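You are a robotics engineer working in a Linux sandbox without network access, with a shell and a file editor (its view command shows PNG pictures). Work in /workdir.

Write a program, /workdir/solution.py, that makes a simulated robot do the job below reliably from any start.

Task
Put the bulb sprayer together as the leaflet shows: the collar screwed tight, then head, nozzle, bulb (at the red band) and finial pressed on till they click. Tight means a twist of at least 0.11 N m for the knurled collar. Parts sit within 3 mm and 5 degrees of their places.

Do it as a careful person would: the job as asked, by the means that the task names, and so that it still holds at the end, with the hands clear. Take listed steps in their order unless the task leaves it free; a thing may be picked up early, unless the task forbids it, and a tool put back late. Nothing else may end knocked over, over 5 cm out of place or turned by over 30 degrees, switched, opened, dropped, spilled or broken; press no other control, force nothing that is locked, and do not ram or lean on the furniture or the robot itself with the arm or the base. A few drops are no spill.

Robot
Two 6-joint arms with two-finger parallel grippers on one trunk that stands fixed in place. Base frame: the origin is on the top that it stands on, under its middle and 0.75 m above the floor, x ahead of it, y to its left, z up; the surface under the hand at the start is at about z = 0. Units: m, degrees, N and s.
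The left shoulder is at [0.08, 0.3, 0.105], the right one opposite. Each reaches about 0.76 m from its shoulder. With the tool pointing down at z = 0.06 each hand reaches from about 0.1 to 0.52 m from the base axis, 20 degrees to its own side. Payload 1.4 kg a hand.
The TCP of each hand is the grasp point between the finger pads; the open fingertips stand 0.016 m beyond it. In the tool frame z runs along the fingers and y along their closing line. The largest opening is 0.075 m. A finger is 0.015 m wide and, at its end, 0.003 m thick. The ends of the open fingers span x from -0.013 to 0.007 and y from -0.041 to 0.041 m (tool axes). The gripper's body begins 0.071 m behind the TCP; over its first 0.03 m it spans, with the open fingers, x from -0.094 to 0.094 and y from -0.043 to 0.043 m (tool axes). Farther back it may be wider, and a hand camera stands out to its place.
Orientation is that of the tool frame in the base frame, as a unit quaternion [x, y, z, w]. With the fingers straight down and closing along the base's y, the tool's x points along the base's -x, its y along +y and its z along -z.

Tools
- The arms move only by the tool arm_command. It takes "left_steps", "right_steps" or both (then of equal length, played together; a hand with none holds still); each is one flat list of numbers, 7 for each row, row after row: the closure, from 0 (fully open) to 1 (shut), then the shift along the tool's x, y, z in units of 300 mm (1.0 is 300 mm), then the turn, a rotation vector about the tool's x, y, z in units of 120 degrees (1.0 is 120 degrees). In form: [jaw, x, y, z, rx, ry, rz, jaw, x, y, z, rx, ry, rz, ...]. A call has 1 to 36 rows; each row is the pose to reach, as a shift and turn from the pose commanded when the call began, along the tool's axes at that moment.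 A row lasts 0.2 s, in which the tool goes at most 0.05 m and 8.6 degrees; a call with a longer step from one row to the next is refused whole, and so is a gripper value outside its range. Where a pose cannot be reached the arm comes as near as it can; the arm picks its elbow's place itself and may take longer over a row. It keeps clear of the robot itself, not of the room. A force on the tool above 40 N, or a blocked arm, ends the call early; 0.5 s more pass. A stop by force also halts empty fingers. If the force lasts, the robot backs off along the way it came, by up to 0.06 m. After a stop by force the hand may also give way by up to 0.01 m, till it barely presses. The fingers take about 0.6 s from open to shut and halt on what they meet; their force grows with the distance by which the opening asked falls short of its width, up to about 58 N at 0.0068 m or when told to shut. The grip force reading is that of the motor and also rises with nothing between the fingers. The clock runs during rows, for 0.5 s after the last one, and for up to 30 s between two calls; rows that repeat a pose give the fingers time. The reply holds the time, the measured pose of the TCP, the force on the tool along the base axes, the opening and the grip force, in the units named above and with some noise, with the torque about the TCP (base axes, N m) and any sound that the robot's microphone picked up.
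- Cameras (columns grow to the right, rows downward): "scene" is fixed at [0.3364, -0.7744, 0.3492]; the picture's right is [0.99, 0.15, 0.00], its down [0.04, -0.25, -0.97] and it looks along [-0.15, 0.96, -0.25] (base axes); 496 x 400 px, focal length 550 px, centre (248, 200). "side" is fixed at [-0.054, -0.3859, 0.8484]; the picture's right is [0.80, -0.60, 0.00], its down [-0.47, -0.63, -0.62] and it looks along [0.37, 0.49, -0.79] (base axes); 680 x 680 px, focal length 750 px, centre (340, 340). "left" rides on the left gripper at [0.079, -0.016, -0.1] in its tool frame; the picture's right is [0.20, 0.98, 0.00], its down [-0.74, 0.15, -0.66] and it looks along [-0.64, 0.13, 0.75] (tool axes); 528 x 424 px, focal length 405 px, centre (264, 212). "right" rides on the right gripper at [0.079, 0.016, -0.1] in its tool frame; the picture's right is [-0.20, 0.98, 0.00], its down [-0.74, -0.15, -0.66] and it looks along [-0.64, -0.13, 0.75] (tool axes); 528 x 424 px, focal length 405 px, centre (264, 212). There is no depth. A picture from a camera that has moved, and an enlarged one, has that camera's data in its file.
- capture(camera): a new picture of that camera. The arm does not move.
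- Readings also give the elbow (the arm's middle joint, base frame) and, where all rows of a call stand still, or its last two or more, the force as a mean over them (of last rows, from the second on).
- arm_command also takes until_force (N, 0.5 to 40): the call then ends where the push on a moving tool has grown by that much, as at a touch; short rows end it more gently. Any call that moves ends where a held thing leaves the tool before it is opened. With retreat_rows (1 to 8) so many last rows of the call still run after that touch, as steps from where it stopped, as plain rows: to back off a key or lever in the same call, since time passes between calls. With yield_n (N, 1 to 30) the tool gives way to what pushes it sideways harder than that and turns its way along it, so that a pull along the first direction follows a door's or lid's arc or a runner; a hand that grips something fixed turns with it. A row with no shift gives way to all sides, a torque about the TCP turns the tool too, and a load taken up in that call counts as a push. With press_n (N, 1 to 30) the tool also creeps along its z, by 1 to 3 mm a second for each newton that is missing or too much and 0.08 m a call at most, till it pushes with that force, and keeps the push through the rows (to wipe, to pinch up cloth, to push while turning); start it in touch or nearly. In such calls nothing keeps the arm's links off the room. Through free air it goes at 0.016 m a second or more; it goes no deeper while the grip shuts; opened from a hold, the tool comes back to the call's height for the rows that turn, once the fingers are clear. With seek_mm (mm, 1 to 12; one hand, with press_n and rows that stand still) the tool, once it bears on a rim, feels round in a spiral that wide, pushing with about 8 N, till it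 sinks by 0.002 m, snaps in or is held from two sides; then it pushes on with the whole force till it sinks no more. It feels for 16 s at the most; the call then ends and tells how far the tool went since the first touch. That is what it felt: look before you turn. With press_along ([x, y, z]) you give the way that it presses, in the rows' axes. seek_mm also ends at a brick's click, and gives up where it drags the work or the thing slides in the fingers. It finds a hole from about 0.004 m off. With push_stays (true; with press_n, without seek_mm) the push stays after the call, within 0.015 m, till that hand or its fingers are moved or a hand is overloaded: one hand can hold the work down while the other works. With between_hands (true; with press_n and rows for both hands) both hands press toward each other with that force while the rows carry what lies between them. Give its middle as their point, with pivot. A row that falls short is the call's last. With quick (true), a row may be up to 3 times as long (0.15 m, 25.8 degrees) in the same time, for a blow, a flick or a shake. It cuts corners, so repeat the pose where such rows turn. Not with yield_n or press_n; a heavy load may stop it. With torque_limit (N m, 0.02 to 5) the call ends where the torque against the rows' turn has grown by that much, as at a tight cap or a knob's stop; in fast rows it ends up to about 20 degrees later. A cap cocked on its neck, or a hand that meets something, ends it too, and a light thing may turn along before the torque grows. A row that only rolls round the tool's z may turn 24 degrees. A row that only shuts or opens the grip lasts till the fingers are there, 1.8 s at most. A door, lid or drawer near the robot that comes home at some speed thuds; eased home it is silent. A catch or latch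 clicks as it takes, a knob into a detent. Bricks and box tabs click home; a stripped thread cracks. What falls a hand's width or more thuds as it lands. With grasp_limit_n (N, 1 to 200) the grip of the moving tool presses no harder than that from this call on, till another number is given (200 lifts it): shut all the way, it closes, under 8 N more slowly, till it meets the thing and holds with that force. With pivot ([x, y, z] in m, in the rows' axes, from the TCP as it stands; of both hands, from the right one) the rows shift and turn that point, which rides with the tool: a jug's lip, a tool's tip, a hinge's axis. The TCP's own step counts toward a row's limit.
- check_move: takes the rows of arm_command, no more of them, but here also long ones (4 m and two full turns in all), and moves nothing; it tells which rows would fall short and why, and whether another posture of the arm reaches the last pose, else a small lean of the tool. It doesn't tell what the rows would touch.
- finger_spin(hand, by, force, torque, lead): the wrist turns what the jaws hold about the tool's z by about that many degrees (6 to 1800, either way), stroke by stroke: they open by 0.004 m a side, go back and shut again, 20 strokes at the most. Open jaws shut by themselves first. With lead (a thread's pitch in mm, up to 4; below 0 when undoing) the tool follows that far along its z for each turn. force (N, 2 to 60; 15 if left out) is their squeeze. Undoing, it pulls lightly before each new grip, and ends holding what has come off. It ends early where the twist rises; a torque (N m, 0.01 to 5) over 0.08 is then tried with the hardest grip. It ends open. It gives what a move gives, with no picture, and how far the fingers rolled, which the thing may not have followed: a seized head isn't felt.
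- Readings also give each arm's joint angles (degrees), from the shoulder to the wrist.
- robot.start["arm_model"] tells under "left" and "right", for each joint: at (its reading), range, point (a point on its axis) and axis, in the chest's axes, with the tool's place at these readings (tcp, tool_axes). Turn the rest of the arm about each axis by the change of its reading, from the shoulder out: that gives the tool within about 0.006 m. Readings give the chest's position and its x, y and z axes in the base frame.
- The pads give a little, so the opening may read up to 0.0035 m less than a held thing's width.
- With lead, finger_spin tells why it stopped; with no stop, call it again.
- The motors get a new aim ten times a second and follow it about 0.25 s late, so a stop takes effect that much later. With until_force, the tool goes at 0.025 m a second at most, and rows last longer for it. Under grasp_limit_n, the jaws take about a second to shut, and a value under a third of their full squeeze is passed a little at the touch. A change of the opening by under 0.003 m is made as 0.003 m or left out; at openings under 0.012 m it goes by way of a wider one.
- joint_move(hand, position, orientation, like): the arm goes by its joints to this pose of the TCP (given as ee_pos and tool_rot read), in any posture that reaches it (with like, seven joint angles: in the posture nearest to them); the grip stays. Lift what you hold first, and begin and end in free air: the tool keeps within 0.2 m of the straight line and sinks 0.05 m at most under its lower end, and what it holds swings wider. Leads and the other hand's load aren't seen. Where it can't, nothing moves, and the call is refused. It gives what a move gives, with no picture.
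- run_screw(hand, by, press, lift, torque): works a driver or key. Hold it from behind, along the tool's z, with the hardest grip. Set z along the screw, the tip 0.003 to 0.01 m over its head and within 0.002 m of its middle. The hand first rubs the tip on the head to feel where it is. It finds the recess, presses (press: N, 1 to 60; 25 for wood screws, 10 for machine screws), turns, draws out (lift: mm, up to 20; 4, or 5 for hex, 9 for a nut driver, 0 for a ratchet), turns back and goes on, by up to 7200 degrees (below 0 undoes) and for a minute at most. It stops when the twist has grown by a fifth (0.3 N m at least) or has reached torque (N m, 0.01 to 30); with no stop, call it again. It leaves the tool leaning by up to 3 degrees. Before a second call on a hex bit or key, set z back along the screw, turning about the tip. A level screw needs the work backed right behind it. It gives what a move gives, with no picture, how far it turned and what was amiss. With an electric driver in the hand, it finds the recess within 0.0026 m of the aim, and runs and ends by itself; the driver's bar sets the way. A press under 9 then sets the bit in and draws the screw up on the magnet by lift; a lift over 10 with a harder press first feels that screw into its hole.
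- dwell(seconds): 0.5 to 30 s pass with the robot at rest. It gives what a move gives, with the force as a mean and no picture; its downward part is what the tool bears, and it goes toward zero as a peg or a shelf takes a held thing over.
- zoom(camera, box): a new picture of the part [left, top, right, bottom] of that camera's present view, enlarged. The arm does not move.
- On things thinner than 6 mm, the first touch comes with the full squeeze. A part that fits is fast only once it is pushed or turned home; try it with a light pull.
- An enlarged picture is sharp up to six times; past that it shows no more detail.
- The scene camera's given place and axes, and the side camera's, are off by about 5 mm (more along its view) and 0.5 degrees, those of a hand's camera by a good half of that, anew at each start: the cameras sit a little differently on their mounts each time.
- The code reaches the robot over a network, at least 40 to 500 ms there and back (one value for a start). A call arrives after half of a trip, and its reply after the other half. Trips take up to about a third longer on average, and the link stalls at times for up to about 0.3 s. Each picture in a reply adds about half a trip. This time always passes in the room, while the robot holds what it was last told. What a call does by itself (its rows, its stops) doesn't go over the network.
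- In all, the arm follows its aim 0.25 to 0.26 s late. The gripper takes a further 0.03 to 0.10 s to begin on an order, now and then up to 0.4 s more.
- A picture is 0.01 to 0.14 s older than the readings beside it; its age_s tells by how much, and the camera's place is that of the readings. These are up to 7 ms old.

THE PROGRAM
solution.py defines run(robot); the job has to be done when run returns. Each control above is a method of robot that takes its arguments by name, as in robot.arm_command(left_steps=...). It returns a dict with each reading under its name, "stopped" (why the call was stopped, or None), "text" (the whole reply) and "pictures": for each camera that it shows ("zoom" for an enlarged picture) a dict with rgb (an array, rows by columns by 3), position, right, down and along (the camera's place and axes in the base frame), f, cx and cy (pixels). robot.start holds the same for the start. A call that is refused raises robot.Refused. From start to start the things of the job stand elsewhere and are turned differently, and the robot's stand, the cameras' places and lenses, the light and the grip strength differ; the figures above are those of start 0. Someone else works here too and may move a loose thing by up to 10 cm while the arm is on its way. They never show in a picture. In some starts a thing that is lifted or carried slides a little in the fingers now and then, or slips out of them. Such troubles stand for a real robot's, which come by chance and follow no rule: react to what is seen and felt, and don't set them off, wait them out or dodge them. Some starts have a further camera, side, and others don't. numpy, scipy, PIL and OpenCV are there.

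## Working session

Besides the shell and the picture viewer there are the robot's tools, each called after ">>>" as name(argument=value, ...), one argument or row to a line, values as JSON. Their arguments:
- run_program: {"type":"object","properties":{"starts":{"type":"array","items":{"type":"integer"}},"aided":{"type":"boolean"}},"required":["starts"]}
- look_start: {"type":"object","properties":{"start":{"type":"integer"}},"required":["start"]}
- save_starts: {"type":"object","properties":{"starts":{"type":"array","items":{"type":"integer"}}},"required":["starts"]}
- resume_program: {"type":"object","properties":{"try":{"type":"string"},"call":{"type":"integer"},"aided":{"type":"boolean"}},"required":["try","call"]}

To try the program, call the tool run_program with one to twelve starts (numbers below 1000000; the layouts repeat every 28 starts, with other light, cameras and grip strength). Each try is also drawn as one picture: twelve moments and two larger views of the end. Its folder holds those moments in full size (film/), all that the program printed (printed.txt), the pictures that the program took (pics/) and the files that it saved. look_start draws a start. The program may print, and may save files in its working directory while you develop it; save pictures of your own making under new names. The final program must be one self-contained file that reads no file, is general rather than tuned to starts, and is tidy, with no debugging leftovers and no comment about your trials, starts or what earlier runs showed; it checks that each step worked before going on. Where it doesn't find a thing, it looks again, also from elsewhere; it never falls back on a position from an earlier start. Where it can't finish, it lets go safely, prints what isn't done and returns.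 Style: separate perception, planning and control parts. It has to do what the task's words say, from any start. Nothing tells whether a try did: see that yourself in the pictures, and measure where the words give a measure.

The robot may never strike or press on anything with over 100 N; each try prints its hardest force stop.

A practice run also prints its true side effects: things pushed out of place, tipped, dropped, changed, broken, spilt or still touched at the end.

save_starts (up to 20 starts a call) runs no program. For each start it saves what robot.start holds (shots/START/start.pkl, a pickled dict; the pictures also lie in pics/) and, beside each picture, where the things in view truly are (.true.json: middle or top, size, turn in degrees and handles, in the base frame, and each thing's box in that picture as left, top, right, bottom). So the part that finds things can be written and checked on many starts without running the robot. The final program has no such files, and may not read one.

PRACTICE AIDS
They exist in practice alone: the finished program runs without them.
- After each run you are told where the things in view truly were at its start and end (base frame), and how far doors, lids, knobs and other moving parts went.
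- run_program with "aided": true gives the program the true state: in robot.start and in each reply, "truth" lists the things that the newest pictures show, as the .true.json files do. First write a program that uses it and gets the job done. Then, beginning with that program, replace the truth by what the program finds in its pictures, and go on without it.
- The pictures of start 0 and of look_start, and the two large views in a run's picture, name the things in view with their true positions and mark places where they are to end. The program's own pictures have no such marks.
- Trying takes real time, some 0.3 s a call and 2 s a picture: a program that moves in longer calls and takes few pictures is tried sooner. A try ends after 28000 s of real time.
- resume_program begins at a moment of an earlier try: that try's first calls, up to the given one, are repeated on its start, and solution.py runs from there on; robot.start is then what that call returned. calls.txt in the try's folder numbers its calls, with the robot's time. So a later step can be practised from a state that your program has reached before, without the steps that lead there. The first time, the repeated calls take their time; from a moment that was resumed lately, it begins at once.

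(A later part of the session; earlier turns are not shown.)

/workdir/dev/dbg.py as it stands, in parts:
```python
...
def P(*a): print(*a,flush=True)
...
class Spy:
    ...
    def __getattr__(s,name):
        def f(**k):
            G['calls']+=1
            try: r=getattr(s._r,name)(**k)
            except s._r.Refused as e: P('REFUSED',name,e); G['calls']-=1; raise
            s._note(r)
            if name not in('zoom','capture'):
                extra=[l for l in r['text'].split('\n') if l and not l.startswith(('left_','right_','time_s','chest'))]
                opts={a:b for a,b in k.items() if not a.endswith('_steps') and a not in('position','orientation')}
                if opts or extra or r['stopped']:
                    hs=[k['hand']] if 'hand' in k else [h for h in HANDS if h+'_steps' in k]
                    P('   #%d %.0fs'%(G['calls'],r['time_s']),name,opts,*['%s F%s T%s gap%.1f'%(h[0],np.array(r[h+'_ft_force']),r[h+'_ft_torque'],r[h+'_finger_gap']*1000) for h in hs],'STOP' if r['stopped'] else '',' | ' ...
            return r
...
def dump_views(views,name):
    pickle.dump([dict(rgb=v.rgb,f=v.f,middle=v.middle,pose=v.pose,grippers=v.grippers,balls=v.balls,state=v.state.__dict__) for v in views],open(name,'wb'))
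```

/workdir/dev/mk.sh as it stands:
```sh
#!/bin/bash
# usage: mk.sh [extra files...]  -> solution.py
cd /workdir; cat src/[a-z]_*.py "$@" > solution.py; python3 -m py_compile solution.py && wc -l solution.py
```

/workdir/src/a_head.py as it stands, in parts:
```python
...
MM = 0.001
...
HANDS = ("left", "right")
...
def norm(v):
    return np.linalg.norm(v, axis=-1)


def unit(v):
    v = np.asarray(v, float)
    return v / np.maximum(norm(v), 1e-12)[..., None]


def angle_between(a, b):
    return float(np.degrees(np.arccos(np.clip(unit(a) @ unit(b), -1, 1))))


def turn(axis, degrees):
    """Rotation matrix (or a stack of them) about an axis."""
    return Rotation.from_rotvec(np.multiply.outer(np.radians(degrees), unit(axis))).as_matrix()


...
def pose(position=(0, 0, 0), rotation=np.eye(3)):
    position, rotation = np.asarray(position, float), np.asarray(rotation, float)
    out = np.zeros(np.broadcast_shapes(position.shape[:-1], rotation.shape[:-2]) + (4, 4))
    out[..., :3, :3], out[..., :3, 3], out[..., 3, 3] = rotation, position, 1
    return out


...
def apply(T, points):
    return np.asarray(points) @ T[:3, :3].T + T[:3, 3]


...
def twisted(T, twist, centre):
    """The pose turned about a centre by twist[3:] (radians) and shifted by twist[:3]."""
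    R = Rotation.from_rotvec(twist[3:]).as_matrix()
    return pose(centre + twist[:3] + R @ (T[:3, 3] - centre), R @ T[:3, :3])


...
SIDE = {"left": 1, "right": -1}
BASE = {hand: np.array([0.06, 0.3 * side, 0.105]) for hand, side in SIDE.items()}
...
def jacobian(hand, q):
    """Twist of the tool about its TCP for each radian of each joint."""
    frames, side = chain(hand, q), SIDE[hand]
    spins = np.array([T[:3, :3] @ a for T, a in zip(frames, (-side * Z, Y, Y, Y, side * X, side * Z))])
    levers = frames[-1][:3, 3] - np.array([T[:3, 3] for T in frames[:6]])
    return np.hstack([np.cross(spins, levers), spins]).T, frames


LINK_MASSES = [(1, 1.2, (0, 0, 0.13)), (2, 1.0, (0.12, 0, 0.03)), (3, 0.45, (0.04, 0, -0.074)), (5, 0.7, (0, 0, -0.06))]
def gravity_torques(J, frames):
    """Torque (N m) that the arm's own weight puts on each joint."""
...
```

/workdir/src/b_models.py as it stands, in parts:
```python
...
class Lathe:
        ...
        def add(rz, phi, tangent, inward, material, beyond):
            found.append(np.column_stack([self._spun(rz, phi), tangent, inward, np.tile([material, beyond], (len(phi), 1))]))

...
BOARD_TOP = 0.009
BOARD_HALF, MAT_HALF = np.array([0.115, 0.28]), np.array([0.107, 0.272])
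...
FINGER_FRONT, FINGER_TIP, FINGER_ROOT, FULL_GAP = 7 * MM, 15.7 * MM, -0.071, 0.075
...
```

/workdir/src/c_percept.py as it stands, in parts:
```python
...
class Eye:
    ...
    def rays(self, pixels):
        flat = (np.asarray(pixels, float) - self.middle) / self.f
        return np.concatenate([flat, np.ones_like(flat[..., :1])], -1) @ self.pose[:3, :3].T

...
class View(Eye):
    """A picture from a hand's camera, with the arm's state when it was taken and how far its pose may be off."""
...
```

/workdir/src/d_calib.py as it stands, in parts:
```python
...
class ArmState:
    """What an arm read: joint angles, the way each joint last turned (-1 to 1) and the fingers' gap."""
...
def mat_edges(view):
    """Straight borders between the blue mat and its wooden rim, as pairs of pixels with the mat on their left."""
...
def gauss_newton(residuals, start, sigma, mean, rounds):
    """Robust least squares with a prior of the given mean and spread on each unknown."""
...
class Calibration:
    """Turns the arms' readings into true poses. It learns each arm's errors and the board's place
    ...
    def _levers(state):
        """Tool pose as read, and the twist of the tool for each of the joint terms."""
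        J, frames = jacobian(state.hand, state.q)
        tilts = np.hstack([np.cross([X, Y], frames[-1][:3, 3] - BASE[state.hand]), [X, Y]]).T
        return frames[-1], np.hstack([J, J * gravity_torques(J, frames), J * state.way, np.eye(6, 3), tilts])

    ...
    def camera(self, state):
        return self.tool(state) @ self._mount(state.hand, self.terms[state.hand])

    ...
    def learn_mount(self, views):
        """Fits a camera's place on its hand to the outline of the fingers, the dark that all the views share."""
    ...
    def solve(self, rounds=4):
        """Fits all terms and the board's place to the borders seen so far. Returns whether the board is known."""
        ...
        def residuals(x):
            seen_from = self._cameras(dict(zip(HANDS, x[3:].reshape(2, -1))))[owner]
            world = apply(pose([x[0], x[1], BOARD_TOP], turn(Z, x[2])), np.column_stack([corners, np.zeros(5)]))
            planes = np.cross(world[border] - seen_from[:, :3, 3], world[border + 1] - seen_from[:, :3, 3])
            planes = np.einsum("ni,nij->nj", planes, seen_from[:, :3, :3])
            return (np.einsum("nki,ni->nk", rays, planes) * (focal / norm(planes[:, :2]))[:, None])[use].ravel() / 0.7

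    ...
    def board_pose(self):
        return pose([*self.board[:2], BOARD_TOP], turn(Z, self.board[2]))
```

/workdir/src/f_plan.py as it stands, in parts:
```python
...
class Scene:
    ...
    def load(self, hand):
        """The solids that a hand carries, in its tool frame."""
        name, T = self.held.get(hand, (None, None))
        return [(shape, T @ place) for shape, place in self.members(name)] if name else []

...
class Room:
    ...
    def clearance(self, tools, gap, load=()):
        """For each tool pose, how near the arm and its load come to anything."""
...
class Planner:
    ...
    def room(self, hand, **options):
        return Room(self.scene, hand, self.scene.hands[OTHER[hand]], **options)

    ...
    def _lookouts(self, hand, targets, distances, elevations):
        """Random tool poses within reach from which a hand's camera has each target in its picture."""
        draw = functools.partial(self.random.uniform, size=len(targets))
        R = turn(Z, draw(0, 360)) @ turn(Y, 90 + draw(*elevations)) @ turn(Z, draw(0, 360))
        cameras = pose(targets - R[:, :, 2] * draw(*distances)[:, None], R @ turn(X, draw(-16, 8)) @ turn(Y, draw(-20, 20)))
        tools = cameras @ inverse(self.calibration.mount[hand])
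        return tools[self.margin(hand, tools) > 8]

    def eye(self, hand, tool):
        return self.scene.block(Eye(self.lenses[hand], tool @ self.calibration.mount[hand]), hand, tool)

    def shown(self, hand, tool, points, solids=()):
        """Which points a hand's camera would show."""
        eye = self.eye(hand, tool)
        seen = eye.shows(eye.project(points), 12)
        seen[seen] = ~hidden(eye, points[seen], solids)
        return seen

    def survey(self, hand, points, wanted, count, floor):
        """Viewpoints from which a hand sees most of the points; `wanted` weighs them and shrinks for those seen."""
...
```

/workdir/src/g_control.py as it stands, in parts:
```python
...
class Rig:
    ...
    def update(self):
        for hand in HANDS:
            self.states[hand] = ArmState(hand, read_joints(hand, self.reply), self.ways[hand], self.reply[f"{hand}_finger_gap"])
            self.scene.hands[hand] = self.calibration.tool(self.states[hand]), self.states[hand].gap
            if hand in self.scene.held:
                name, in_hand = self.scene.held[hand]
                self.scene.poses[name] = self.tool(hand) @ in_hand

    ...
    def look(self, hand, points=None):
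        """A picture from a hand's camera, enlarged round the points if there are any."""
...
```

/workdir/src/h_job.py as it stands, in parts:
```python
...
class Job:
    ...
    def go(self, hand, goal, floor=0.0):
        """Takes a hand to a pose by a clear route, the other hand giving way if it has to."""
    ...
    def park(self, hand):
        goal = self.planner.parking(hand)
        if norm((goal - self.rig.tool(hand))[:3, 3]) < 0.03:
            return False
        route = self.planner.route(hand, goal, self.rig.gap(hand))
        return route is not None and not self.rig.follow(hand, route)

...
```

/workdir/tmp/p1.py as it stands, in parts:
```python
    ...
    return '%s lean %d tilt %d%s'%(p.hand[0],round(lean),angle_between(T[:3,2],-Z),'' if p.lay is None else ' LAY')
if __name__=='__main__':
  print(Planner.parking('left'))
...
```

View /workdir/tmp/a.png

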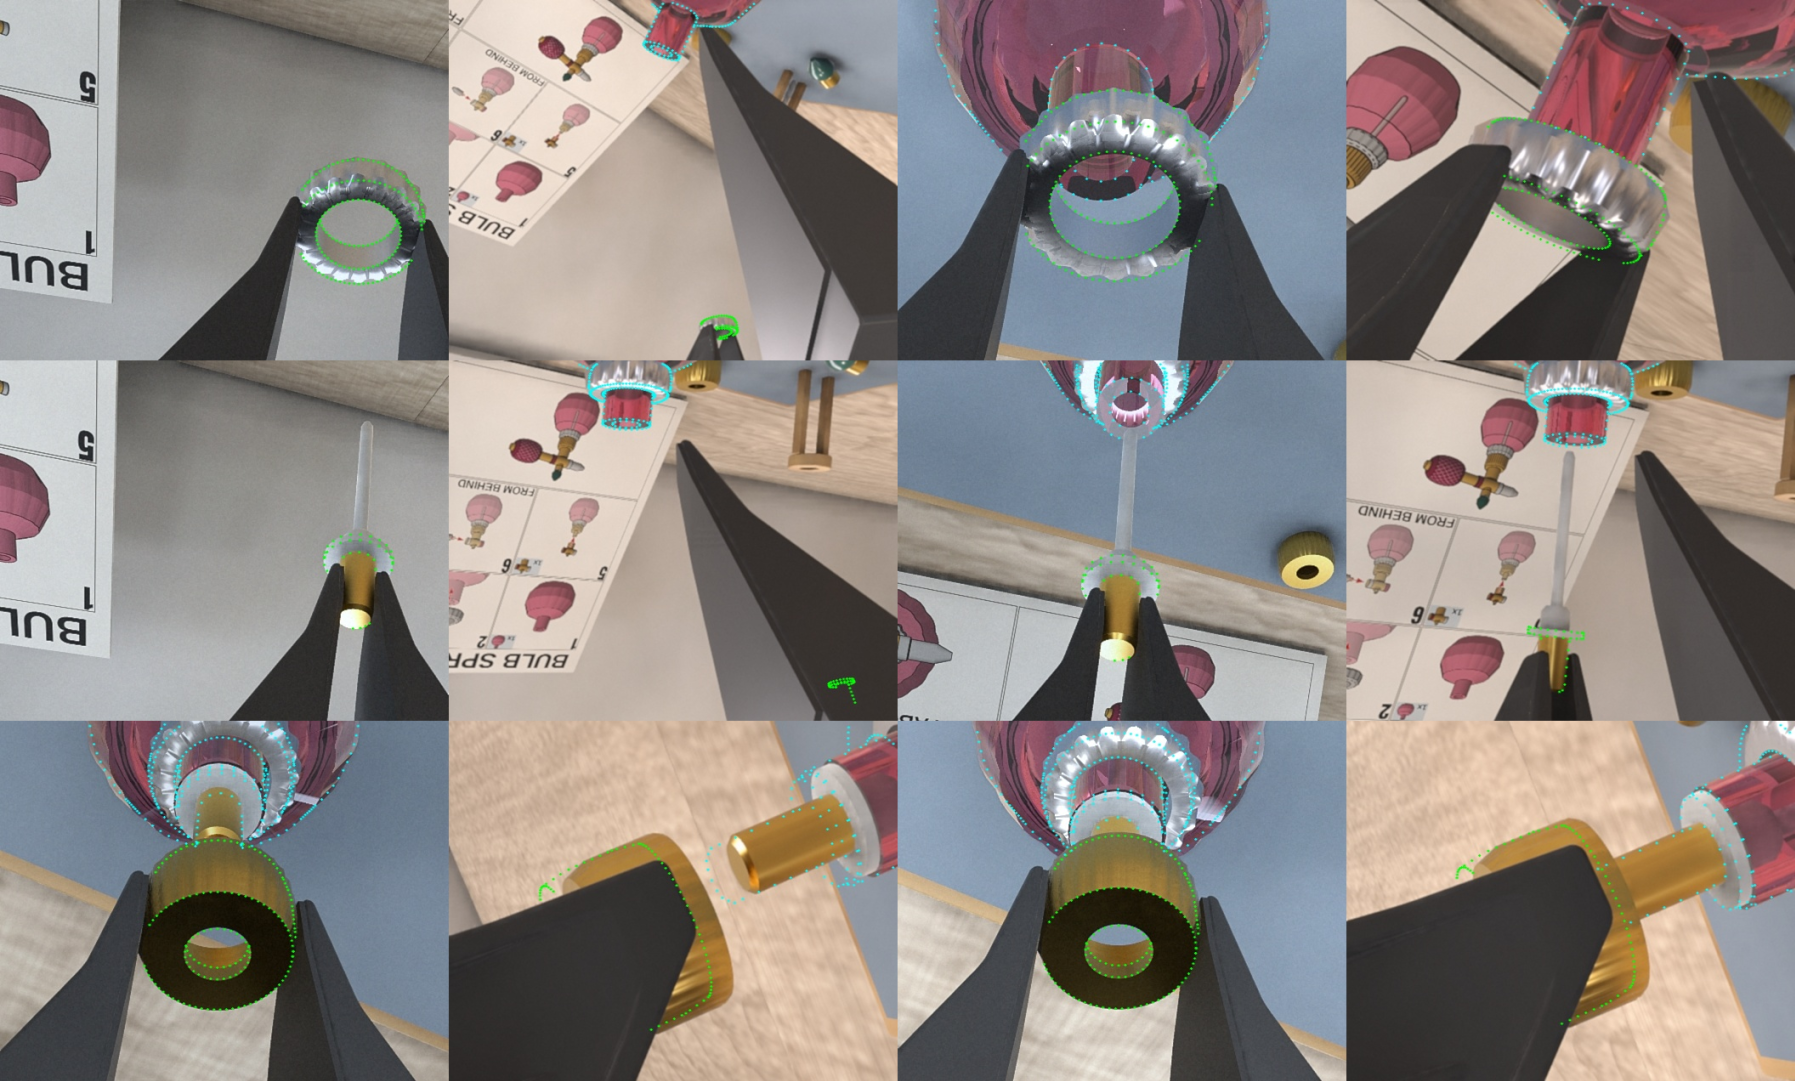

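```bash
cd /workdir && cat > dev/x3.py <<'E'
def run(robot):
    robot=Spy(robot); job=Job(robot); sc,rig,pl=job.scene,job.rig,job.planner
    job.survey(); P('board',job.calibration.board*[1000,1000,1],job.calibration.misfit,len(job.calibration.sights))
    rng=np.random.default_rng(int(time.time()))
    for h in HANDS:
        n=0
        while n<36:
            c=np.array([rng.choice([-1,1])*MAT_HALF[0],rng.choice([1,1,1,-1])*SIDE[h]*MAT_HALF[1]*rng.choice([1,1,0.3]),0])
            T=pl._lookouts(h,np.tile(apply(sc.board,c),(1500,1)),(0.18,0.45),(15,70))
            T=T[pl.room(h,floor=0.095).clearance(T,FULL_GAP)>0.015] if len(T) else T
            want=rng.uniform(20,100)
            T=[t for t in T if abs(angle_between(t[:3,2],-Z)-want)<12 and pl.shown(h,t,apply(sc.board,c)[None]).all()]
            if not T: continue
            try: job.go(h,T[0],0.095)
            except Failed as e: P(e); continue
            job.views.append(rig.look(h)); n+=1
        job.park(h)
    dump_views(job.views,'survey.pkl')
E
sed -i "s/not l.startswith(('left_','right_','time_s','chest'))/not l.startswith(('left_','right_','time_s','chest','left joints','right joints'))/; s/extra=\[l for l in/extra=[l[:90] if 'changed by as much' in l else l for l in/" dev/dbg.py; dev/mk.sh dev/dbg.py dev/x3.py
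```

```text
1584 solution.py
```

>>> run_program(
  starts=[3,12,22,16],
  aided=false,
)

```text
start 3: the program ran to its end; ended at 536 s after 193 calls; force stops 0; side effects: none; picture: runs/013_start3/film.png
truly, at the start (base frame, m): cut glass flacon middle [0.248, 0.08, 0.048], turned 142.0 degrees; fluted neck ring middle [0.19, -0.05, 0.014], turned 25.0 degrees; dip tube middle [0.308, 0.27, 0.052], turned -90.0 degrees; knurled collar middle [0.319, 0.196, 0.017], turned 66.0 degrees; spray head middle [0.125, -0.118, 0.008], turned -79.0 degrees; spray nozzle middle [0.218, -0.161, 0.023], turned 166.0 degrees; netted bulb middle [0.328, -0.134, 0.029], turned 92.0 degrees; enamel finial middle [0.119, 0.285, 0.008], turned -169.0 degrees; sprayer leaflet middle [0.509, 0.087, 0.133], turned -92.0 degrees; sprayer kit board middle [0.263, 0.05, 0.036], turned -90.0 degrees
truly, at the end (base frame, m): cut glass flacon middle [0.248, 0.08, 0.048], turned 142.0 degrees; fluted neck ring middle [0.19, -0.05, 0.014], turned 25.0 degrees; dip tube middle [0.308, 0.27, 0.052], turned -90.0 degrees; knurled collar middle [0.319, 0.196, 0.017], turned 66.0 degrees; spray head middle [0.125, -0.118, 0.008], turned -79.0 degrees; spray nozzle middle [0.218, -0.161, 0.023], turned 166.0 degrees; netted bulb middle [0.328, -0.134, 0.029], turned 92.0 degrees; enamel finial middle [0.119, 0.285, 0.008], turned -169.0 degrees; sprayer leaflet middle [0.509, 0.087, 0.133], turned -92.0 degrees; sprayer kit board middle [0.263, 0.05, 0.036], turned -90.0 degrees
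board [270.5  41.5  -1.6] 0.1965180459923609 16

start 12: the program ran to its end; ended at 559 s after 196 calls; force stops 0; side effects: none; picture: runs/013_start12/film.png
truly, at the start (base frame, m): cut glass flacon middle [0.209, 0.093, 0.048], turned 51.0 degrees; fluted neck ring middle [0.217, -0.102, 0.014], turned 107.0 degrees; dip tube middle [0.31, 0.227, 0.052], turned -90.0 degrees; knurled collar middle [0.321, 0.137, 0.017], turned -90.0 degrees; spray head middle [0.158, -0.11, 0.017], turned 128.0 degrees; spray nozzle middle [0.223, -0.204, 0.023], turned 167.0 degrees; netted bulb middle [0.333, -0.176, 0.029], turned 92.0 degrees; enamel finial middle [0.262, 0.166, 0.017], turned 162.0 degrees; sprayer leaflet middle [0.509, 0.038, 0.133], turned -88.0 degrees; sprayer kit board middle [0.267, 0.007, 0.036], turned -90.0 degrees
truly, at the end (base frame, m): cut glass flacon middle [0.209, 0.093, 0.048], turned 51.0 degrees; fluted neck ring middle [0.217, -0.102, 0.014], turned 107.0 degrees; dip tube middle [0.31, 0.227, 0.052], turned -90.0 degrees; knurled collar middle [0.321, 0.137, 0.017], turned -90.0 degrees; spray head middle [0.158, -0.11, 0.017], turned 128.0 degrees; spray nozzle middle [0.223, -0.204, 0.023], turned 167.0 degrees; netted bulb middle [0.333, -0.176, 0.029], turned 92.0 degrees; enamel finial middle [0.262, 0.166, 0.017], turned 162.0 degrees; sprayer leaflet middle [0.509, 0.038, 0.133], turned -88.0 degrees; sprayer kit board middle [0.267, 0.007, 0.036], turned -90.0 degrees
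board [264.7  10.7   0.9] 0.1601700702419161 16

start 22: the program ran to its end; ended at 496 s after 194 calls; force stops 0; side effects: none; picture: runs/013_start22/film.png
truly, at the start (base frame, m): cut glass flacon middle [0.223, -0.014, 0.048], turned -170.0 degrees; fluted neck ring middle [0.009, 0.091, 0.005], turned 111.0 degrees; dip tube middle [0.308, 0.22, 0.052], turned -90.0 degrees; knurled collar middle [0.318, 0.13, 0.017], turned -90.0 degrees; spray head middle [0.144, -0.133, 0.014], turned -82.0 degrees; spray nozzle middle [0.218, -0.211, 0.023], turned 167.0 degrees; netted bulb middle [0.328, -0.184, 0.029], turned 92.0 degrees; enamel finial middle [0.275, 0.248, 0.017], turned 64.0 degrees; sprayer leaflet middle [0.514, -0.094, 0.133], turned -85.0 degrees; sprayer kit board middle [0.263, 0.0, 0.036], turned -90.0 degrees
truly, at the end (base frame, m): cut glass flacon middle [0.223, -0.014, 0.048], turned -170.0 degrees; fluted neck ring middle [0.009, 0.091, 0.005], turned 111.0 degrees; dip tube middle [0.308, 0.22, 0.052], turned -90.0 degrees; knurled collar middle [0.318, 0.13, 0.017], turned -90.0 degrees; spray head middle [0.144, -0.133, 0.014], turned -82.0 degrees; spray nozzle middle [0.218, -0.211, 0.023], turned 167.0 degrees; netted bulb middle [0.328, -0.184, 0.029], turned 92.0 degrees; enamel finial middle [0.275, 0.248, 0.017], turned 64.0 degrees; sprayer leaflet middle [0.514, -0.094, 0.133], turned -85.0 degrees; sprayer kit board middle [0.263, 0.0, 0.036], turned -90.0 degrees
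board [260.9  -9.4  -2. ] 0.25311253253105676 16

start 16: the program ran to its end; ended at 513 s after 194 calls; force stops 0; side effects: none; picture: runs/013_start16/film.png
truly, at the start (base frame, m): cut glass flacon middle [0.308, 0.085, 0.048], turned 61.0 degrees; fluted neck ring middle [0.265, 0.339, 0.011], turned 143.0 degrees; dip tube middle [0.358, 0.27, 0.052], turned -90.0 degrees; knurled collar middle [0.407, 0.171, 0.017], turned 7.0 degrees; spray head middle [0.169, -0.094, 0.008], turned 10.0 degrees; spray nozzle middle [0.268, -0.161, 0.023], turned 166.0 degrees; netted bulb middle [0.378, -0.134, 0.029], turned 92.0 degrees; enamel finial middle [0.184, 0.229, 0.009], turned 126.0 degrees; sprayer kit board middle [0.313, 0.05, 0.036], turned -90.0 degrees; sprayer leaflet middle [0.586, -0.008, 0.133], turned -103.0 degrees
truly, at the end (base frame, m): cut glass flacon middle [0.308, 0.085, 0.048], turned 61.0 degrees; fluted neck ring middle [0.265, 0.339, 0.011], turned 143.0 degrees; dip tube middle [0.358, 0.27, 0.052], turned -90.0 degrees; knurled collar middle [0.407, 0.171, 0.017], turned 7.0 degrees; spray head middle [0.169, -0.094, 0.008], turned 10.0 degrees; spray nozzle middle [0.268, -0.161, 0.023], turned 166.0 degrees; netted bulb middle [0.378, -0.134, 0.029], turned 92.0 degrees; enamel finial middle [0.184, 0.229, 0.009], turned 126.0 degrees; sprayer kit board middle [0.313, 0.05, 0.036], turned -90.0 degrees; sprayer leaflet middle [0.586, -0.008, 0.133], turned -103.0 degrees
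board [315.   49.8   0. ] 0.17392042079832917 16
```

```bash
cd /workdir && cat >> dev/off.py <<'E'
def loadviews(path):
    V=[]
    for d in pickle.load(open(path,'rb')):
        v=View(dict(rgb=d['rgb'],f=d['f'],cx=d['middle'][0]+0.5,cy=d['middle'][1]+0.5),d['pose'],ArmState(**d['state'])); v.grippers=d['grippers']; v.balls=d['balls']; V.append(v)
    return V
E
cat > tmp/c1.py <<'E'
exec(open('dev/off.py').read())
import os
if not os.path.exists('tmp/lines.pkl'):
    D={}
    for s in (3,12,22,16):
        V=loadviews(f'runs/013_start{s}/survey.pkl'); c=Calibration()
        for h in HANDS: c.learn_mount([v for v in V[:16] if v.state.hand==h])
        for v in V[:16]: c.add(v)
        c.solve(); B=c.board_pose(); corners=apply(B,np.column_stack([np.array([[1,-1],[1,1],[-1,1],[-1,-1],[1,-1]])*MAT_HALF,np.zeros(5)])); rows=[]
        for i,v in enumerate(V):
            v.pose=c.camera(v.state)
            for l in mat_edges(v):
                r=v.rays(l); res=[]
                for b in range(4):
                    n=unit(np.cross(corners[b]-v.pose[:3,3],corners[b+1]-v.pose[:3,3])); res.append(unit(r)@n*v.f)
                b=np.argmin([np.abs(x).max() for x in res])
                if np.abs(res[b]).max()<20: rows.append((i,v.state.hand,v.state.q,v.state.way,np.c_[(l-v.middle)/v.f,np.ones(2)],b,np.abs(res[b]).max()))
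        D[s]=(rows,c.mount,c.board,c.terms)
    pickle.dump(D,open('tmp/lines.pkl','wb'))
D=pickle.load(open('tmp/lines.pkl','rb'))
for s,(rows,mount,board,terms) in D.items():
    for h in HANDS:
        e=np.array([r[6] for r in rows if r[1]==h and r[0]>=16]); print(s,h,len(e),'test px median %.1f p90 %.1f max %.1f'%(np.median(e),np.percentile(e,90),e.max()))
E
python3 tmp/c1.py
```

```text
3 left 72 test px median 1.2 p90 4.4 max 17.2
3 right 69 test px median 0.9 p90 2.1 max 5.0
12 left 80 test px median 1.0 p90 1.8 max 3.5
12 right 76 test px median 1.0 p90 2.7 max 13.8
22 left 70 test px median 1.3 p90 3.3 max 8.3
22 right 68 test px median 1.0 p90 2.8 max 9.1
16 left 73 test px median 1.0 p90 2.0 max 9.1
16 right 76 test px median 1.3 p90 2.8 max 7.8
```

```bash
cd /workdir && cat > tmp/c2.py <<'E'
exec(open('dev/off.py').read())
np.set_printoptions(precision=2)
D=pickle.load(open('tmp/lines.pkl','rb'))
def mass_t(J,fr,link,m,c):
    t=np.zeros(6); lever=apply(fr[link],c)-fr[-1][:3,3]; t[:link+1]=-9.81*m*(J[2]+np.cross(J[3:].T,lever)[:,2])[:link+1]; return t
def levers(h,q,way,ext):
    J,fr=jacobian(h,q); T,L=Calibration._levers(ArmState(h,q,way,0)); cols=[L]; sig=list(Calibration.SIGMA[:-6]); mean=list(Calibration.MEAN[:-6]); tcp=T[:3,3]
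    def add(c,s): cols.append(c[:,None]); sig.append(s); mean.append(0)
    if 'com' in ext:
        for j in (3,4,5):
            for ax in (X,Y): add(J[:,j]*(mass_t(J,fr,5,0.7,ax*0.03)-mass_t(J,fr,5,0.7,0*X))[j],np.radians(2))
    if 'len' in ext:
        for k,ax in ((0,X),(1,Z),(2,X),(2,Z),(2,Y),(3,Z),(3,X),(5,X),(5,Y),(5,Z)): add(np.r_[fr[k][:3,:3]@ax,0,0,0],1.5*MM)
    if 'scale' in ext:
        for j in range(6): add(J[:,j]*np.radians(q[j]-[20,10,90,50,90,0][j]),0.01)
    if 'sin' in ext:
        for j in range(6):
            for f in (np.sin,np.cos): add(J[:,j]*f(np.radians(q[j])),np.radians(0.4))
    if 'tilt' in ext:
        for k,ax in ((0,X),(1,X),(1,Z),(2,X),(2,Z),(3,Z),(4,Y)):
            a=fr[k][:3,:3]@ax; add(np.r_[np.cross(a,tcp-fr[k][:3,3]),a],np.radians(0.4))
    if 'flex' in ext:
        a=fr[0][:3,:3]@Y; add(np.r_[np.cross(a,tcp-fr[0][:3,3]),a]*gravity_torques(J,fr)[1],np.radians(0.05))
    return T,np.hstack(cols),np.r_[sig,Calibration.SIGMA[-6:]],np.r_[mean,Calibration.MEAN[-6:]]
def fit(s,ext,train=99):
    rows,mount,board,terms=D[s]; L=[levers(r[1],r[2],r[3],ext) for r in rows]; sig,mean=L[0][2:]; n=len(sig)
    T=np.array([l[0] for l in L]); A=np.array([l[1] for l in L]); hi=np.array([HANDS.index(r[1]) for r in rows]); rays=np.array([r[4] for r in rows]); bo=np.array([r[5] for r in rows]); idx=np.array([r[0] for r in rows])
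    def res(x):
        t=x[3:].reshape(2,-1); tw=np.einsum('nij,nj->ni',A,t[hi,:-6]); M=np.array([twisted(mount[h],t[k,-6:],0*Z) for k,h in enumerate(HANDS)])
        C=pose(T[:,:3,3]+tw[:,:3],Rotation.from_rotvec(tw[:,3:]).as_matrix()@T[:,:3,:3])@M[hi]
        w=apply(pose([x[0],x[1],BOARD_TOP],turn(Z,x[2])),np.column_stack([np.array([[1,-1],[1,1],[-1,1],[-1,-1],[1,-1]])*MAT_HALF,np.zeros(5)]))
        p=np.einsum('ni,nij->nj',np.cross(w[bo]-C[:,:3,3],w[bo+1]-C[:,:3,3]),C[:,:3,:3]); return np.einsum('nki,ni->nk',rays,p)*(405/norm(p[:,:2]))[:,None]
    use=idx<train
    m=np.r_[board,mean,mean]; x=gauss_newton(lambda x:res(x)[use].ravel()/0.4,m,np.r_[.1,.1,20,sig,sig],m,5)
    return x,np.abs(res(x)),sig,idx
if __name__=='__main__':
  for ext in [(),('com',),('len',),('scale',),('sin',),('tilt',),('flex',),('com','len','tilt'),('com','len','tilt','sin','flex')]:
    R=[fit(s,ext) for s in D]; print(ext,'median',np.array([np.median(r[1]) for r in R]),'p85',np.array([np.percentile(r[1],85) for r in R]))
    if len(ext)==1:
        for x,_,sig,_ in R:
            for t in x[3:].reshape(2,-1): print('     ',(t/sig)[23:-6].round(1))
E
python3 tmp/c2.py
```

```text
() median [0.38 0.38 0.37 0.32] p85 [1.29 1.04 1.28 0.99]
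('com',) median [0.39 0.38 0.34 0.32] p85 [1.24 0.95 0.94 0.93]
      [-0.5 -0.2 -0.5 -0.2  0.1  0.2]
      [-0.1  0.2  0.  -0.  -0.8  0. ]
      [-0.1  0.  -0.3 -0.  -0.3 -0. ]
      [-0.3  0.6 -0.5  0.8 -0.3 -0.7]
      [-0.4 -0.1 -0.7  0.3 -0.1  0.3]
      [-0.2 -0.2 -0.7 -0.8 -0.2  0.6]
      [-0.  -0.2 -0.4 -0.4 -0.1 -0. ]
      [-0.   0.1 -0.2 -0.  -0.4  0.2]
('len',) median [0.38 0.32 0.35 0.32] p85 [1.25 0.83 1.03 0.91]
      [ 1.2 -0.1  0.6 -0.4  0.2 -0.5 -0.2  0.7  0.3 -1. ]
      [-1.4 -0.2  0.5  0.6  0.7 -0.6 -0.4  0.5  0.4  0.6]
      [-0.6 -1.1  0.5  0.4 -0.   0.1 -0.3  0.6 -0.2 -0.1]
      [-1.4 -0.6  1.8  0.8 -0.1  0.1  0.9  0.5 -0.4 -0.7]
      [-1.  -0.9  1.7 -0.1  0.5  1.  -0.   0.7 -0.2 -1.5]
      [-1.  -0.1  0.3  0.4  0.2 -0.3  0.5  0.6  0.3  0.1]
      [-0.8 -0.2  1.2  0.5  0.1  0.4  0.4  0.4 -0.3 -1. ]
      [-1.   0.4  1.2  0.3  0.3 -0.4  0.6  0.8 -0.1 -0.1]
('scale',) median [0.34 0.32 0.35 0.32] p85 [1.22 0.86 1.17 0.89]
      [ 0.2  0.5 -0.2 -0.1  0.3 -0.1]
      [ 0.3  1.   0.3  0.3 -0.6 -0.1]
      [-0.   0.1 -0.5 -0.3 -0.1 -0. ]
      [ 0.2  2.5 -0.1 -0.2  0.2 -0.1]
      [ 0.1  1.  -0.2 -0.1  0.6 -0.2]
      [ 0.1  1.   0.2  0.3  0.4 -0.1]
      [ 0.1  0.2 -0.1 -0.1  0.6 -0. ]
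      [ 0.3  0.6  0.1  0.   0.2 -0.1]
('sin',) median [0.36 0.27 0.33 0.31] p85 [1.07 0.75 1.   0.88]
      [ 0.4  0.2 -0.   2.5 -0.5  0.6  0.3  0.5 -1.   0.2 -0.2 -0.3]
      [ 0.1 -0.4  0.4  2.3  0.1 -0.4  0.4  0.4 -0.3  0.9 -0.3 -0.1]
      [ 0.1  0.4 -0.5  1.  -0.   0.5 -0.4 -0.2 -0.1  0.6  0.   0.1]
      [ 0.3  0.2 -0.1  2.7  0.3 -0.   0.2 -1.1  0.8  0.2 -0.2 -0.2]
      [ 0.  -0.5  0.4  1.8  0.2  0.3 -1.  -0.9 -1.  -0.4 -0.3 -0. ]
      [ 0.   0.1  0.6  1.   0.2 -0.4  0.5 -1.   0.5  0.  -0.4 -0.2]
      [ 0.1  0.1 -0.3  2.9 -1.   0.6 -0.3 -0.4  0.6  0.1  0.1  0.4]
      [-0.1 -0.7 -0.   2.2 -0.2 -0.1  0.  -1.3 -0.  -0.  -0.2 -0.3]
('tilt',) median [0.4  0.33 0.33 0.31] p85 [1.13 0.88 1.26 0.92]
      [ 0.1 -0.1  0.5 -0.6  0.3  0.   0.2]
      [-0.8 -0.   0.5  0.3  0.2  0.1  0.1]
      [ 0.2  0.2 -0.  -0.3 -0.3 -0.2  0.1]
      [ 0.4 -0.5 -0.5  0.2 -0.  -0.3  0. ]
      [-0.3  0.3  0.4 -0.2  0.  -0.  -0. ]
      [-0.4 -0.1 -0.2  0.3  0.3  0.3  0. ]
      [-0.4  0.2 -0.3  0.1  0.  -0.1 -0.2]
      [-0.6  0.1  0.7  0.2  0.6 -0.   0.1]
('flex',) median [0.38 0.38 0.37 0.33] p85 [1.29 1.03 1.29 0.99]
      [0.2]
      [0.2]
      [0.2]
      [0.3]
      [0.5]
      [0.2]
      [0.2]
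      [-0.1]
('com', 'len', 'tilt') median [0.35 0.26 0.32 0.3 ] p85 [0.97 0.77 0.88 0.82]
('com', 'len', 'tilt', 'sin', 'flex') median [0.31 0.23 0.26 0.24] p85 [0.81 0.71 0.73 0.65]
```

```bash
cd /workdir && python3 - <<'E'
s=open('tmp/c2.py').read()
s=s.replace("    if 'flex' in ext:","""    for e in ext:
        if e.startswith('tanh'):
            for j in range(1,5): add(J[:,j]*np.tanh(gravity_torques(J,fr)[j]/float(e[4:])),np.radians(0.2))
    if 'mass' in ext:
        for j in (1,2):
            for link,m,c in LINK_MASSES: add(J[:,j]*mass_t(J,fr,link,m,c)[j],np.radians(0.2))
    if 'cos1' in ext:
        add(J[:,1]*(np.cos(np.radians(q[1]))-1),np.radians(1))
    if 'q1' in ext:
        for c in (-50,-30,-10,10,30): add(J[:,1]*np.clip((q[1]-c)/20,0,1),np.radians(0.3))
    if 'flex' in ext:""")
s=s.replace("[(),('com',),('len',),('scale',),('sin',),('tilt',),('flex',),('com','len','tilt'),('com','len','tilt','sin','flex')]","[('tanh0.1',),('tanh1',),('mass',),('cos1',),('q1',)]")
open('tmp/c2.py','w').write(s)
E
python3 tmp/c2.py
```

```text
('tanh0.1',) median [0.36 0.25 0.34 0.27] p85 [0.94 0.68 1.02 0.79]
      [ 1.4 -0.1  0.4  0.9]
      [ 1.4 -0.1  1.7  1. ]
      [ 1.1 -0.   1.4  1.1]
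      [ 1.5 -0.   0.8  0.4]
      [ 1.6 -0.  -1.5  1.5]
      [0.4 0.1 1.5 0.7]
      [ 0.7 -0.   0.9  1.2]
      [ 3.2 -0.  -0.7  0.9]
('tanh1',) median [0.42 0.32 0.32 0.33] p85 [1.04 0.83 1.15 0.92]
      [ 1.6 -0.1 -0.3 -0.2]
      [ 1.6 -0.2 -0.8  0.1]
      [ 1.4 -0.   0.5  0.1]
      [ 1.9 -0.1  1.8 -0. ]
      [ 1.9  0.  -0.8  0.2]
      [0.4 0.1 1.3 0.2]
      [ 1.1 -0.1  0.4  0.1]
      [ 3.2 -0.1 -1.5 -0.1]
('mass',) median [0.36 0.37 0.33 0.33] p85 [1.26 0.97 1.27 0.97]
      [ 0.1  0.4 -0.2 -0.1  0.   0.6 -0.   1.3]
      [ 0.1  0.5  0.  -0.7  0.   1.2  0.3  0.3]
      [-0.2  0.3  0.3 -0.4  0.   0.9  0.8 -0.2]
      [ 0.6  1.2 -1.  -1.5  0.   1.9  0.5  0.9]
      [ 0.2  0.4 -0.4  0.2  0.   0.3 -0.6  0.7]
      [-0.   0.8  0.2 -1.1  0.   0.6  0.8 -0.3]
      [-0.5  0.3  0.2  0.1  0.   2.3  1.3 -0.2]
      [-0.   0.4 -0.7 -0.2  0.   1.  -0.9  0.7]
('cos1',) median [0.41 0.33 0.35 0.33] p85 [1.14 0.88 1.2  1.03]
      [1.1]
      [1.]
      [0.6]
      [1.2]
      [1.2]
      [0.3]
      [0.7]
      [0.4]
('q1',) median [0.41 0.31 0.34 0.34] p85 [1.05 0.84 1.18 0.86]
      [ 1.5 -0.1 -0.2 -0.4 -0.1]
      [ 0.6  0.3 -0.9 -0.5  2.3]
      [ 1.2 -0.3 -0.4 -0.2 -0.5]
      [ 2.2 -0.5  0.1 -0.3  0. ]
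      [ 1.9  0.2 -0.1 -0.2  0. ]
      [ 0.5 -0.1  0.2  0.2 -1. ]
      [ 1.2 -0.8  0.  -0.7 -0.5]
      [ 3.2 -0.2 -0.8  0.2 -1.4]
```

```bash
cd /workdir && cat > tmp/c3.py <<'E'
__name__='x'
exec(open('tmp/c2.py').read())
PAR={}
def levers(h,q,way,ext):
    J,fr=jacobian(h,q); T=fr[-1]; g=gravity_torques(J,fr); g[1]+=PAR['g1']; g[3]+=PAR['g3']*np.cos(np.radians(q[1]+q[2]+q[3]-180))
    tilts=np.hstack([np.cross([X,Y],T[:3,3]-BASE[h]),[X,Y]]).T
    rest=np.tanh((g-np.array(PAR['f'])*way)/np.array(PAR['t0']))
    L=np.hstack([J,J*g,J*rest,np.eye(6,3),tilts])
    sig=Calibration.SIGMA.copy(); mean=Calibration.MEAN.copy(); sig[12:18]=np.radians(0.15); mean[12:18]=np.radians(0.15); sig[11]=np.radians(1); sig[6:11]*=1.5; sig[18:21]=PAR['base']
    return T,L,sig,mean
def ev(show=False):
    LINK_MASSES[3]=(5,0.7,(PAR['cx'],0,PAR['cz']))
    R=[fit(s,()) for s in D]; e=np.concatenate([r[1].ravel() for r in R])
    if show:
        for x,*_ in R:
            print(x[:3])
            for t in x[3:].reshape(2,-1): print(np.degrees(t[6:18]),t[18:21]*1000,np.degrees(t[21:23]),t[23:26]*1000,np.degrees(t[26:]))
        print(np.median(e),np.percentile(e,85))
    return np.mean(np.log(1+(e/0.5)**2))
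PAR.update(g1=0,g3=0,cx=0,cz=-0.06,f=[1,0.1,0.1,0.03,0.03,0.03],t0=[0.3,0.1,0.1,0.03,0.03,0.03],base=2.5*MM)
best=ev(); print(best)
def tr(key,vals,j=None):
    global best
    for v in vals:
        old=copy.deepcopy(PAR[key])
        if j is None: PAR[key]=v
        else: PAR[key][j]=v
        e=ev(); print(key,j,v,round(e,4),end=' | ')
        if e<best: best=e
        else: PAR[key]=old
    print()
for k in range(2):
    tr('cx',[-0.03,-0.02,-0.01,-0.005,0.005,0.01]); tr('g1',[-0.6,-0.3,0.3,0.6]); tr('g3',[-0.2,-0.1,0.1,0.2])
    tr('t0',[0.03,0.3,0.6],1); tr('f',[0,0.3,0.6],1)
    for j in (3,4,5): tr('t0',[0.01,0.06,0.12],j); tr('f',[0,0.01,0.06,0.12],j)
print(PAR); ev(True)
E
time python3 tmp/c3.py | tail -24 | cut -c1-200
```

```text
g1 None -0.6 0.7254 | g1 None -0.3 0.7064 | g1 None 0.3 0.6631 | g1 None 0.6 0.669 | 
g3 None -0.2 0.6793 | g3 None -0.1 0.6631 | g3 None 0.1 0.6962 | g3 None 0.2 0.7013 | 
t0 1 0.03 0.6631 | t0 1 0.3 0.6705 | t0 1 0.6 0.6707 | 
f 1 0 0.6721 | f 1 0.3 0.669 | f 1 0.6 0.6777 | 
t0 3 0.01 0.6658 | t0 3 0.06 0.6631 | t0 3 0.12 0.6652 | 
f 3 0 0.6635 | f 3 0.01 0.6631 | f 3 0.06 0.6662 | f 3 0.12 0.6837 | 
t0 4 0.01 0.6679 | t0 4 0.06 0.666 | t0 4 0.12 0.6631 | 
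f 4 0 0.6691 | f 4 0.01 0.6651 | f 4 0.06 0.6653 | f 4 0.12 0.6772 | 
t0 5 0.01 0.6631 | t0 5 0.06 0.6637 | t0 5 0.12 0.6643 | 
f 5 0 0.6659 | f 5 0.01 0.6631 | f 5 0.06 0.6638 | f 5 0.12 0.6639 | 
{'g1': 0.3, 'g3': -0.1, 'cx': -0.005, 'cz': -0.06, 'f': [1, 0.1, 0.1, 0.01, 0.03, 0.01], 't0': [0.3, 0.03, 0.1, 0.06, 0.12, 0.03], 'base': 0.0025}
[ 0.27  0.04 -1.35]
[ 0.    0.05  0.17  0.25 -0.03 -0.13  0.12  0.32  0.14  0.07  0.25  0.11] [-2.12  0.21 -0.74] [ 0.39 -1.  ] [-0.81  0.2   0.09] [ 0.07 -0.34 -0.22]
[0.   0.05 0.16 0.24 0.28 0.22 0.06 0.29 0.14 0.19 0.26 0.18] [ 2.13 -0.2  -2.64] [ 0.28 -1.19] [-0.71  0.17  0.03] [-0.   -0.41 -0.11]
[0.27 0.01 0.9 ]
[0.   0.06 0.04 0.45 0.45 0.04 0.06 0.25 0.15 0.2  0.22 0.03] [ 0.09  0.76 -1.46] [-0.15 -0.58] [-0.94 -0.05 -0.07] [-0.07 -0.32 -0.09]
[0.   0.04 0.09 0.36 0.76 0.17 0.04 0.3  0.14 0.13 0.09 0.12] [-0.07 -0.75 -1.46] [-0.13 -0.77] [-0.95 -0.14  0.5 ] [-0.06 -0.23  0.02]
[ 0.26 -0.01 -1.65]
[ 0.    0.08  0.13  0.43  0.42  0.32  0.02  0.35  0.14 -0.08  0.32  0.06] [-3.18 -1.19  1.  ] [-0.36 -0.65] [-0.73 -0.04  0.5 ] [ 0.11 -0.16 -0.03]
[0.   0.07 0.04 0.41 0.9  0.46 0.06 0.31 0.16 0.15 0.12 0.02] [ 3.2   1.19 -0.83] [ 0.28 -0.97] [-0.96  0.06  0.12] [-0.07  0.01 -0.09]
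[ 0.32  0.05 -0.01]
[ 0.    0.07  0.14  0.27  0.34  0.4   0.03  0.67  0.14  0.14  0.22 -0.01] [ 0.12 -1.55 -0.76] [-0.26 -1.13] [-0.7  -0.12  0.06] [ 0.05 -0.19  0.05]
[ 0.    0.04  0.14  0.22  0.35 -0.02  0.04  0.57  0.14 -0.06  0.14  0.13] [-0.1   1.55 -2.25] [-0.12 -1.64] [-1.08 -0.13 -0.08] [ 0.12 -0.19 -0.12]
0.31095374389434327 0.8417598641035648
real	0m30.347s
user	0m30.315s
sys	0m0.023s
```

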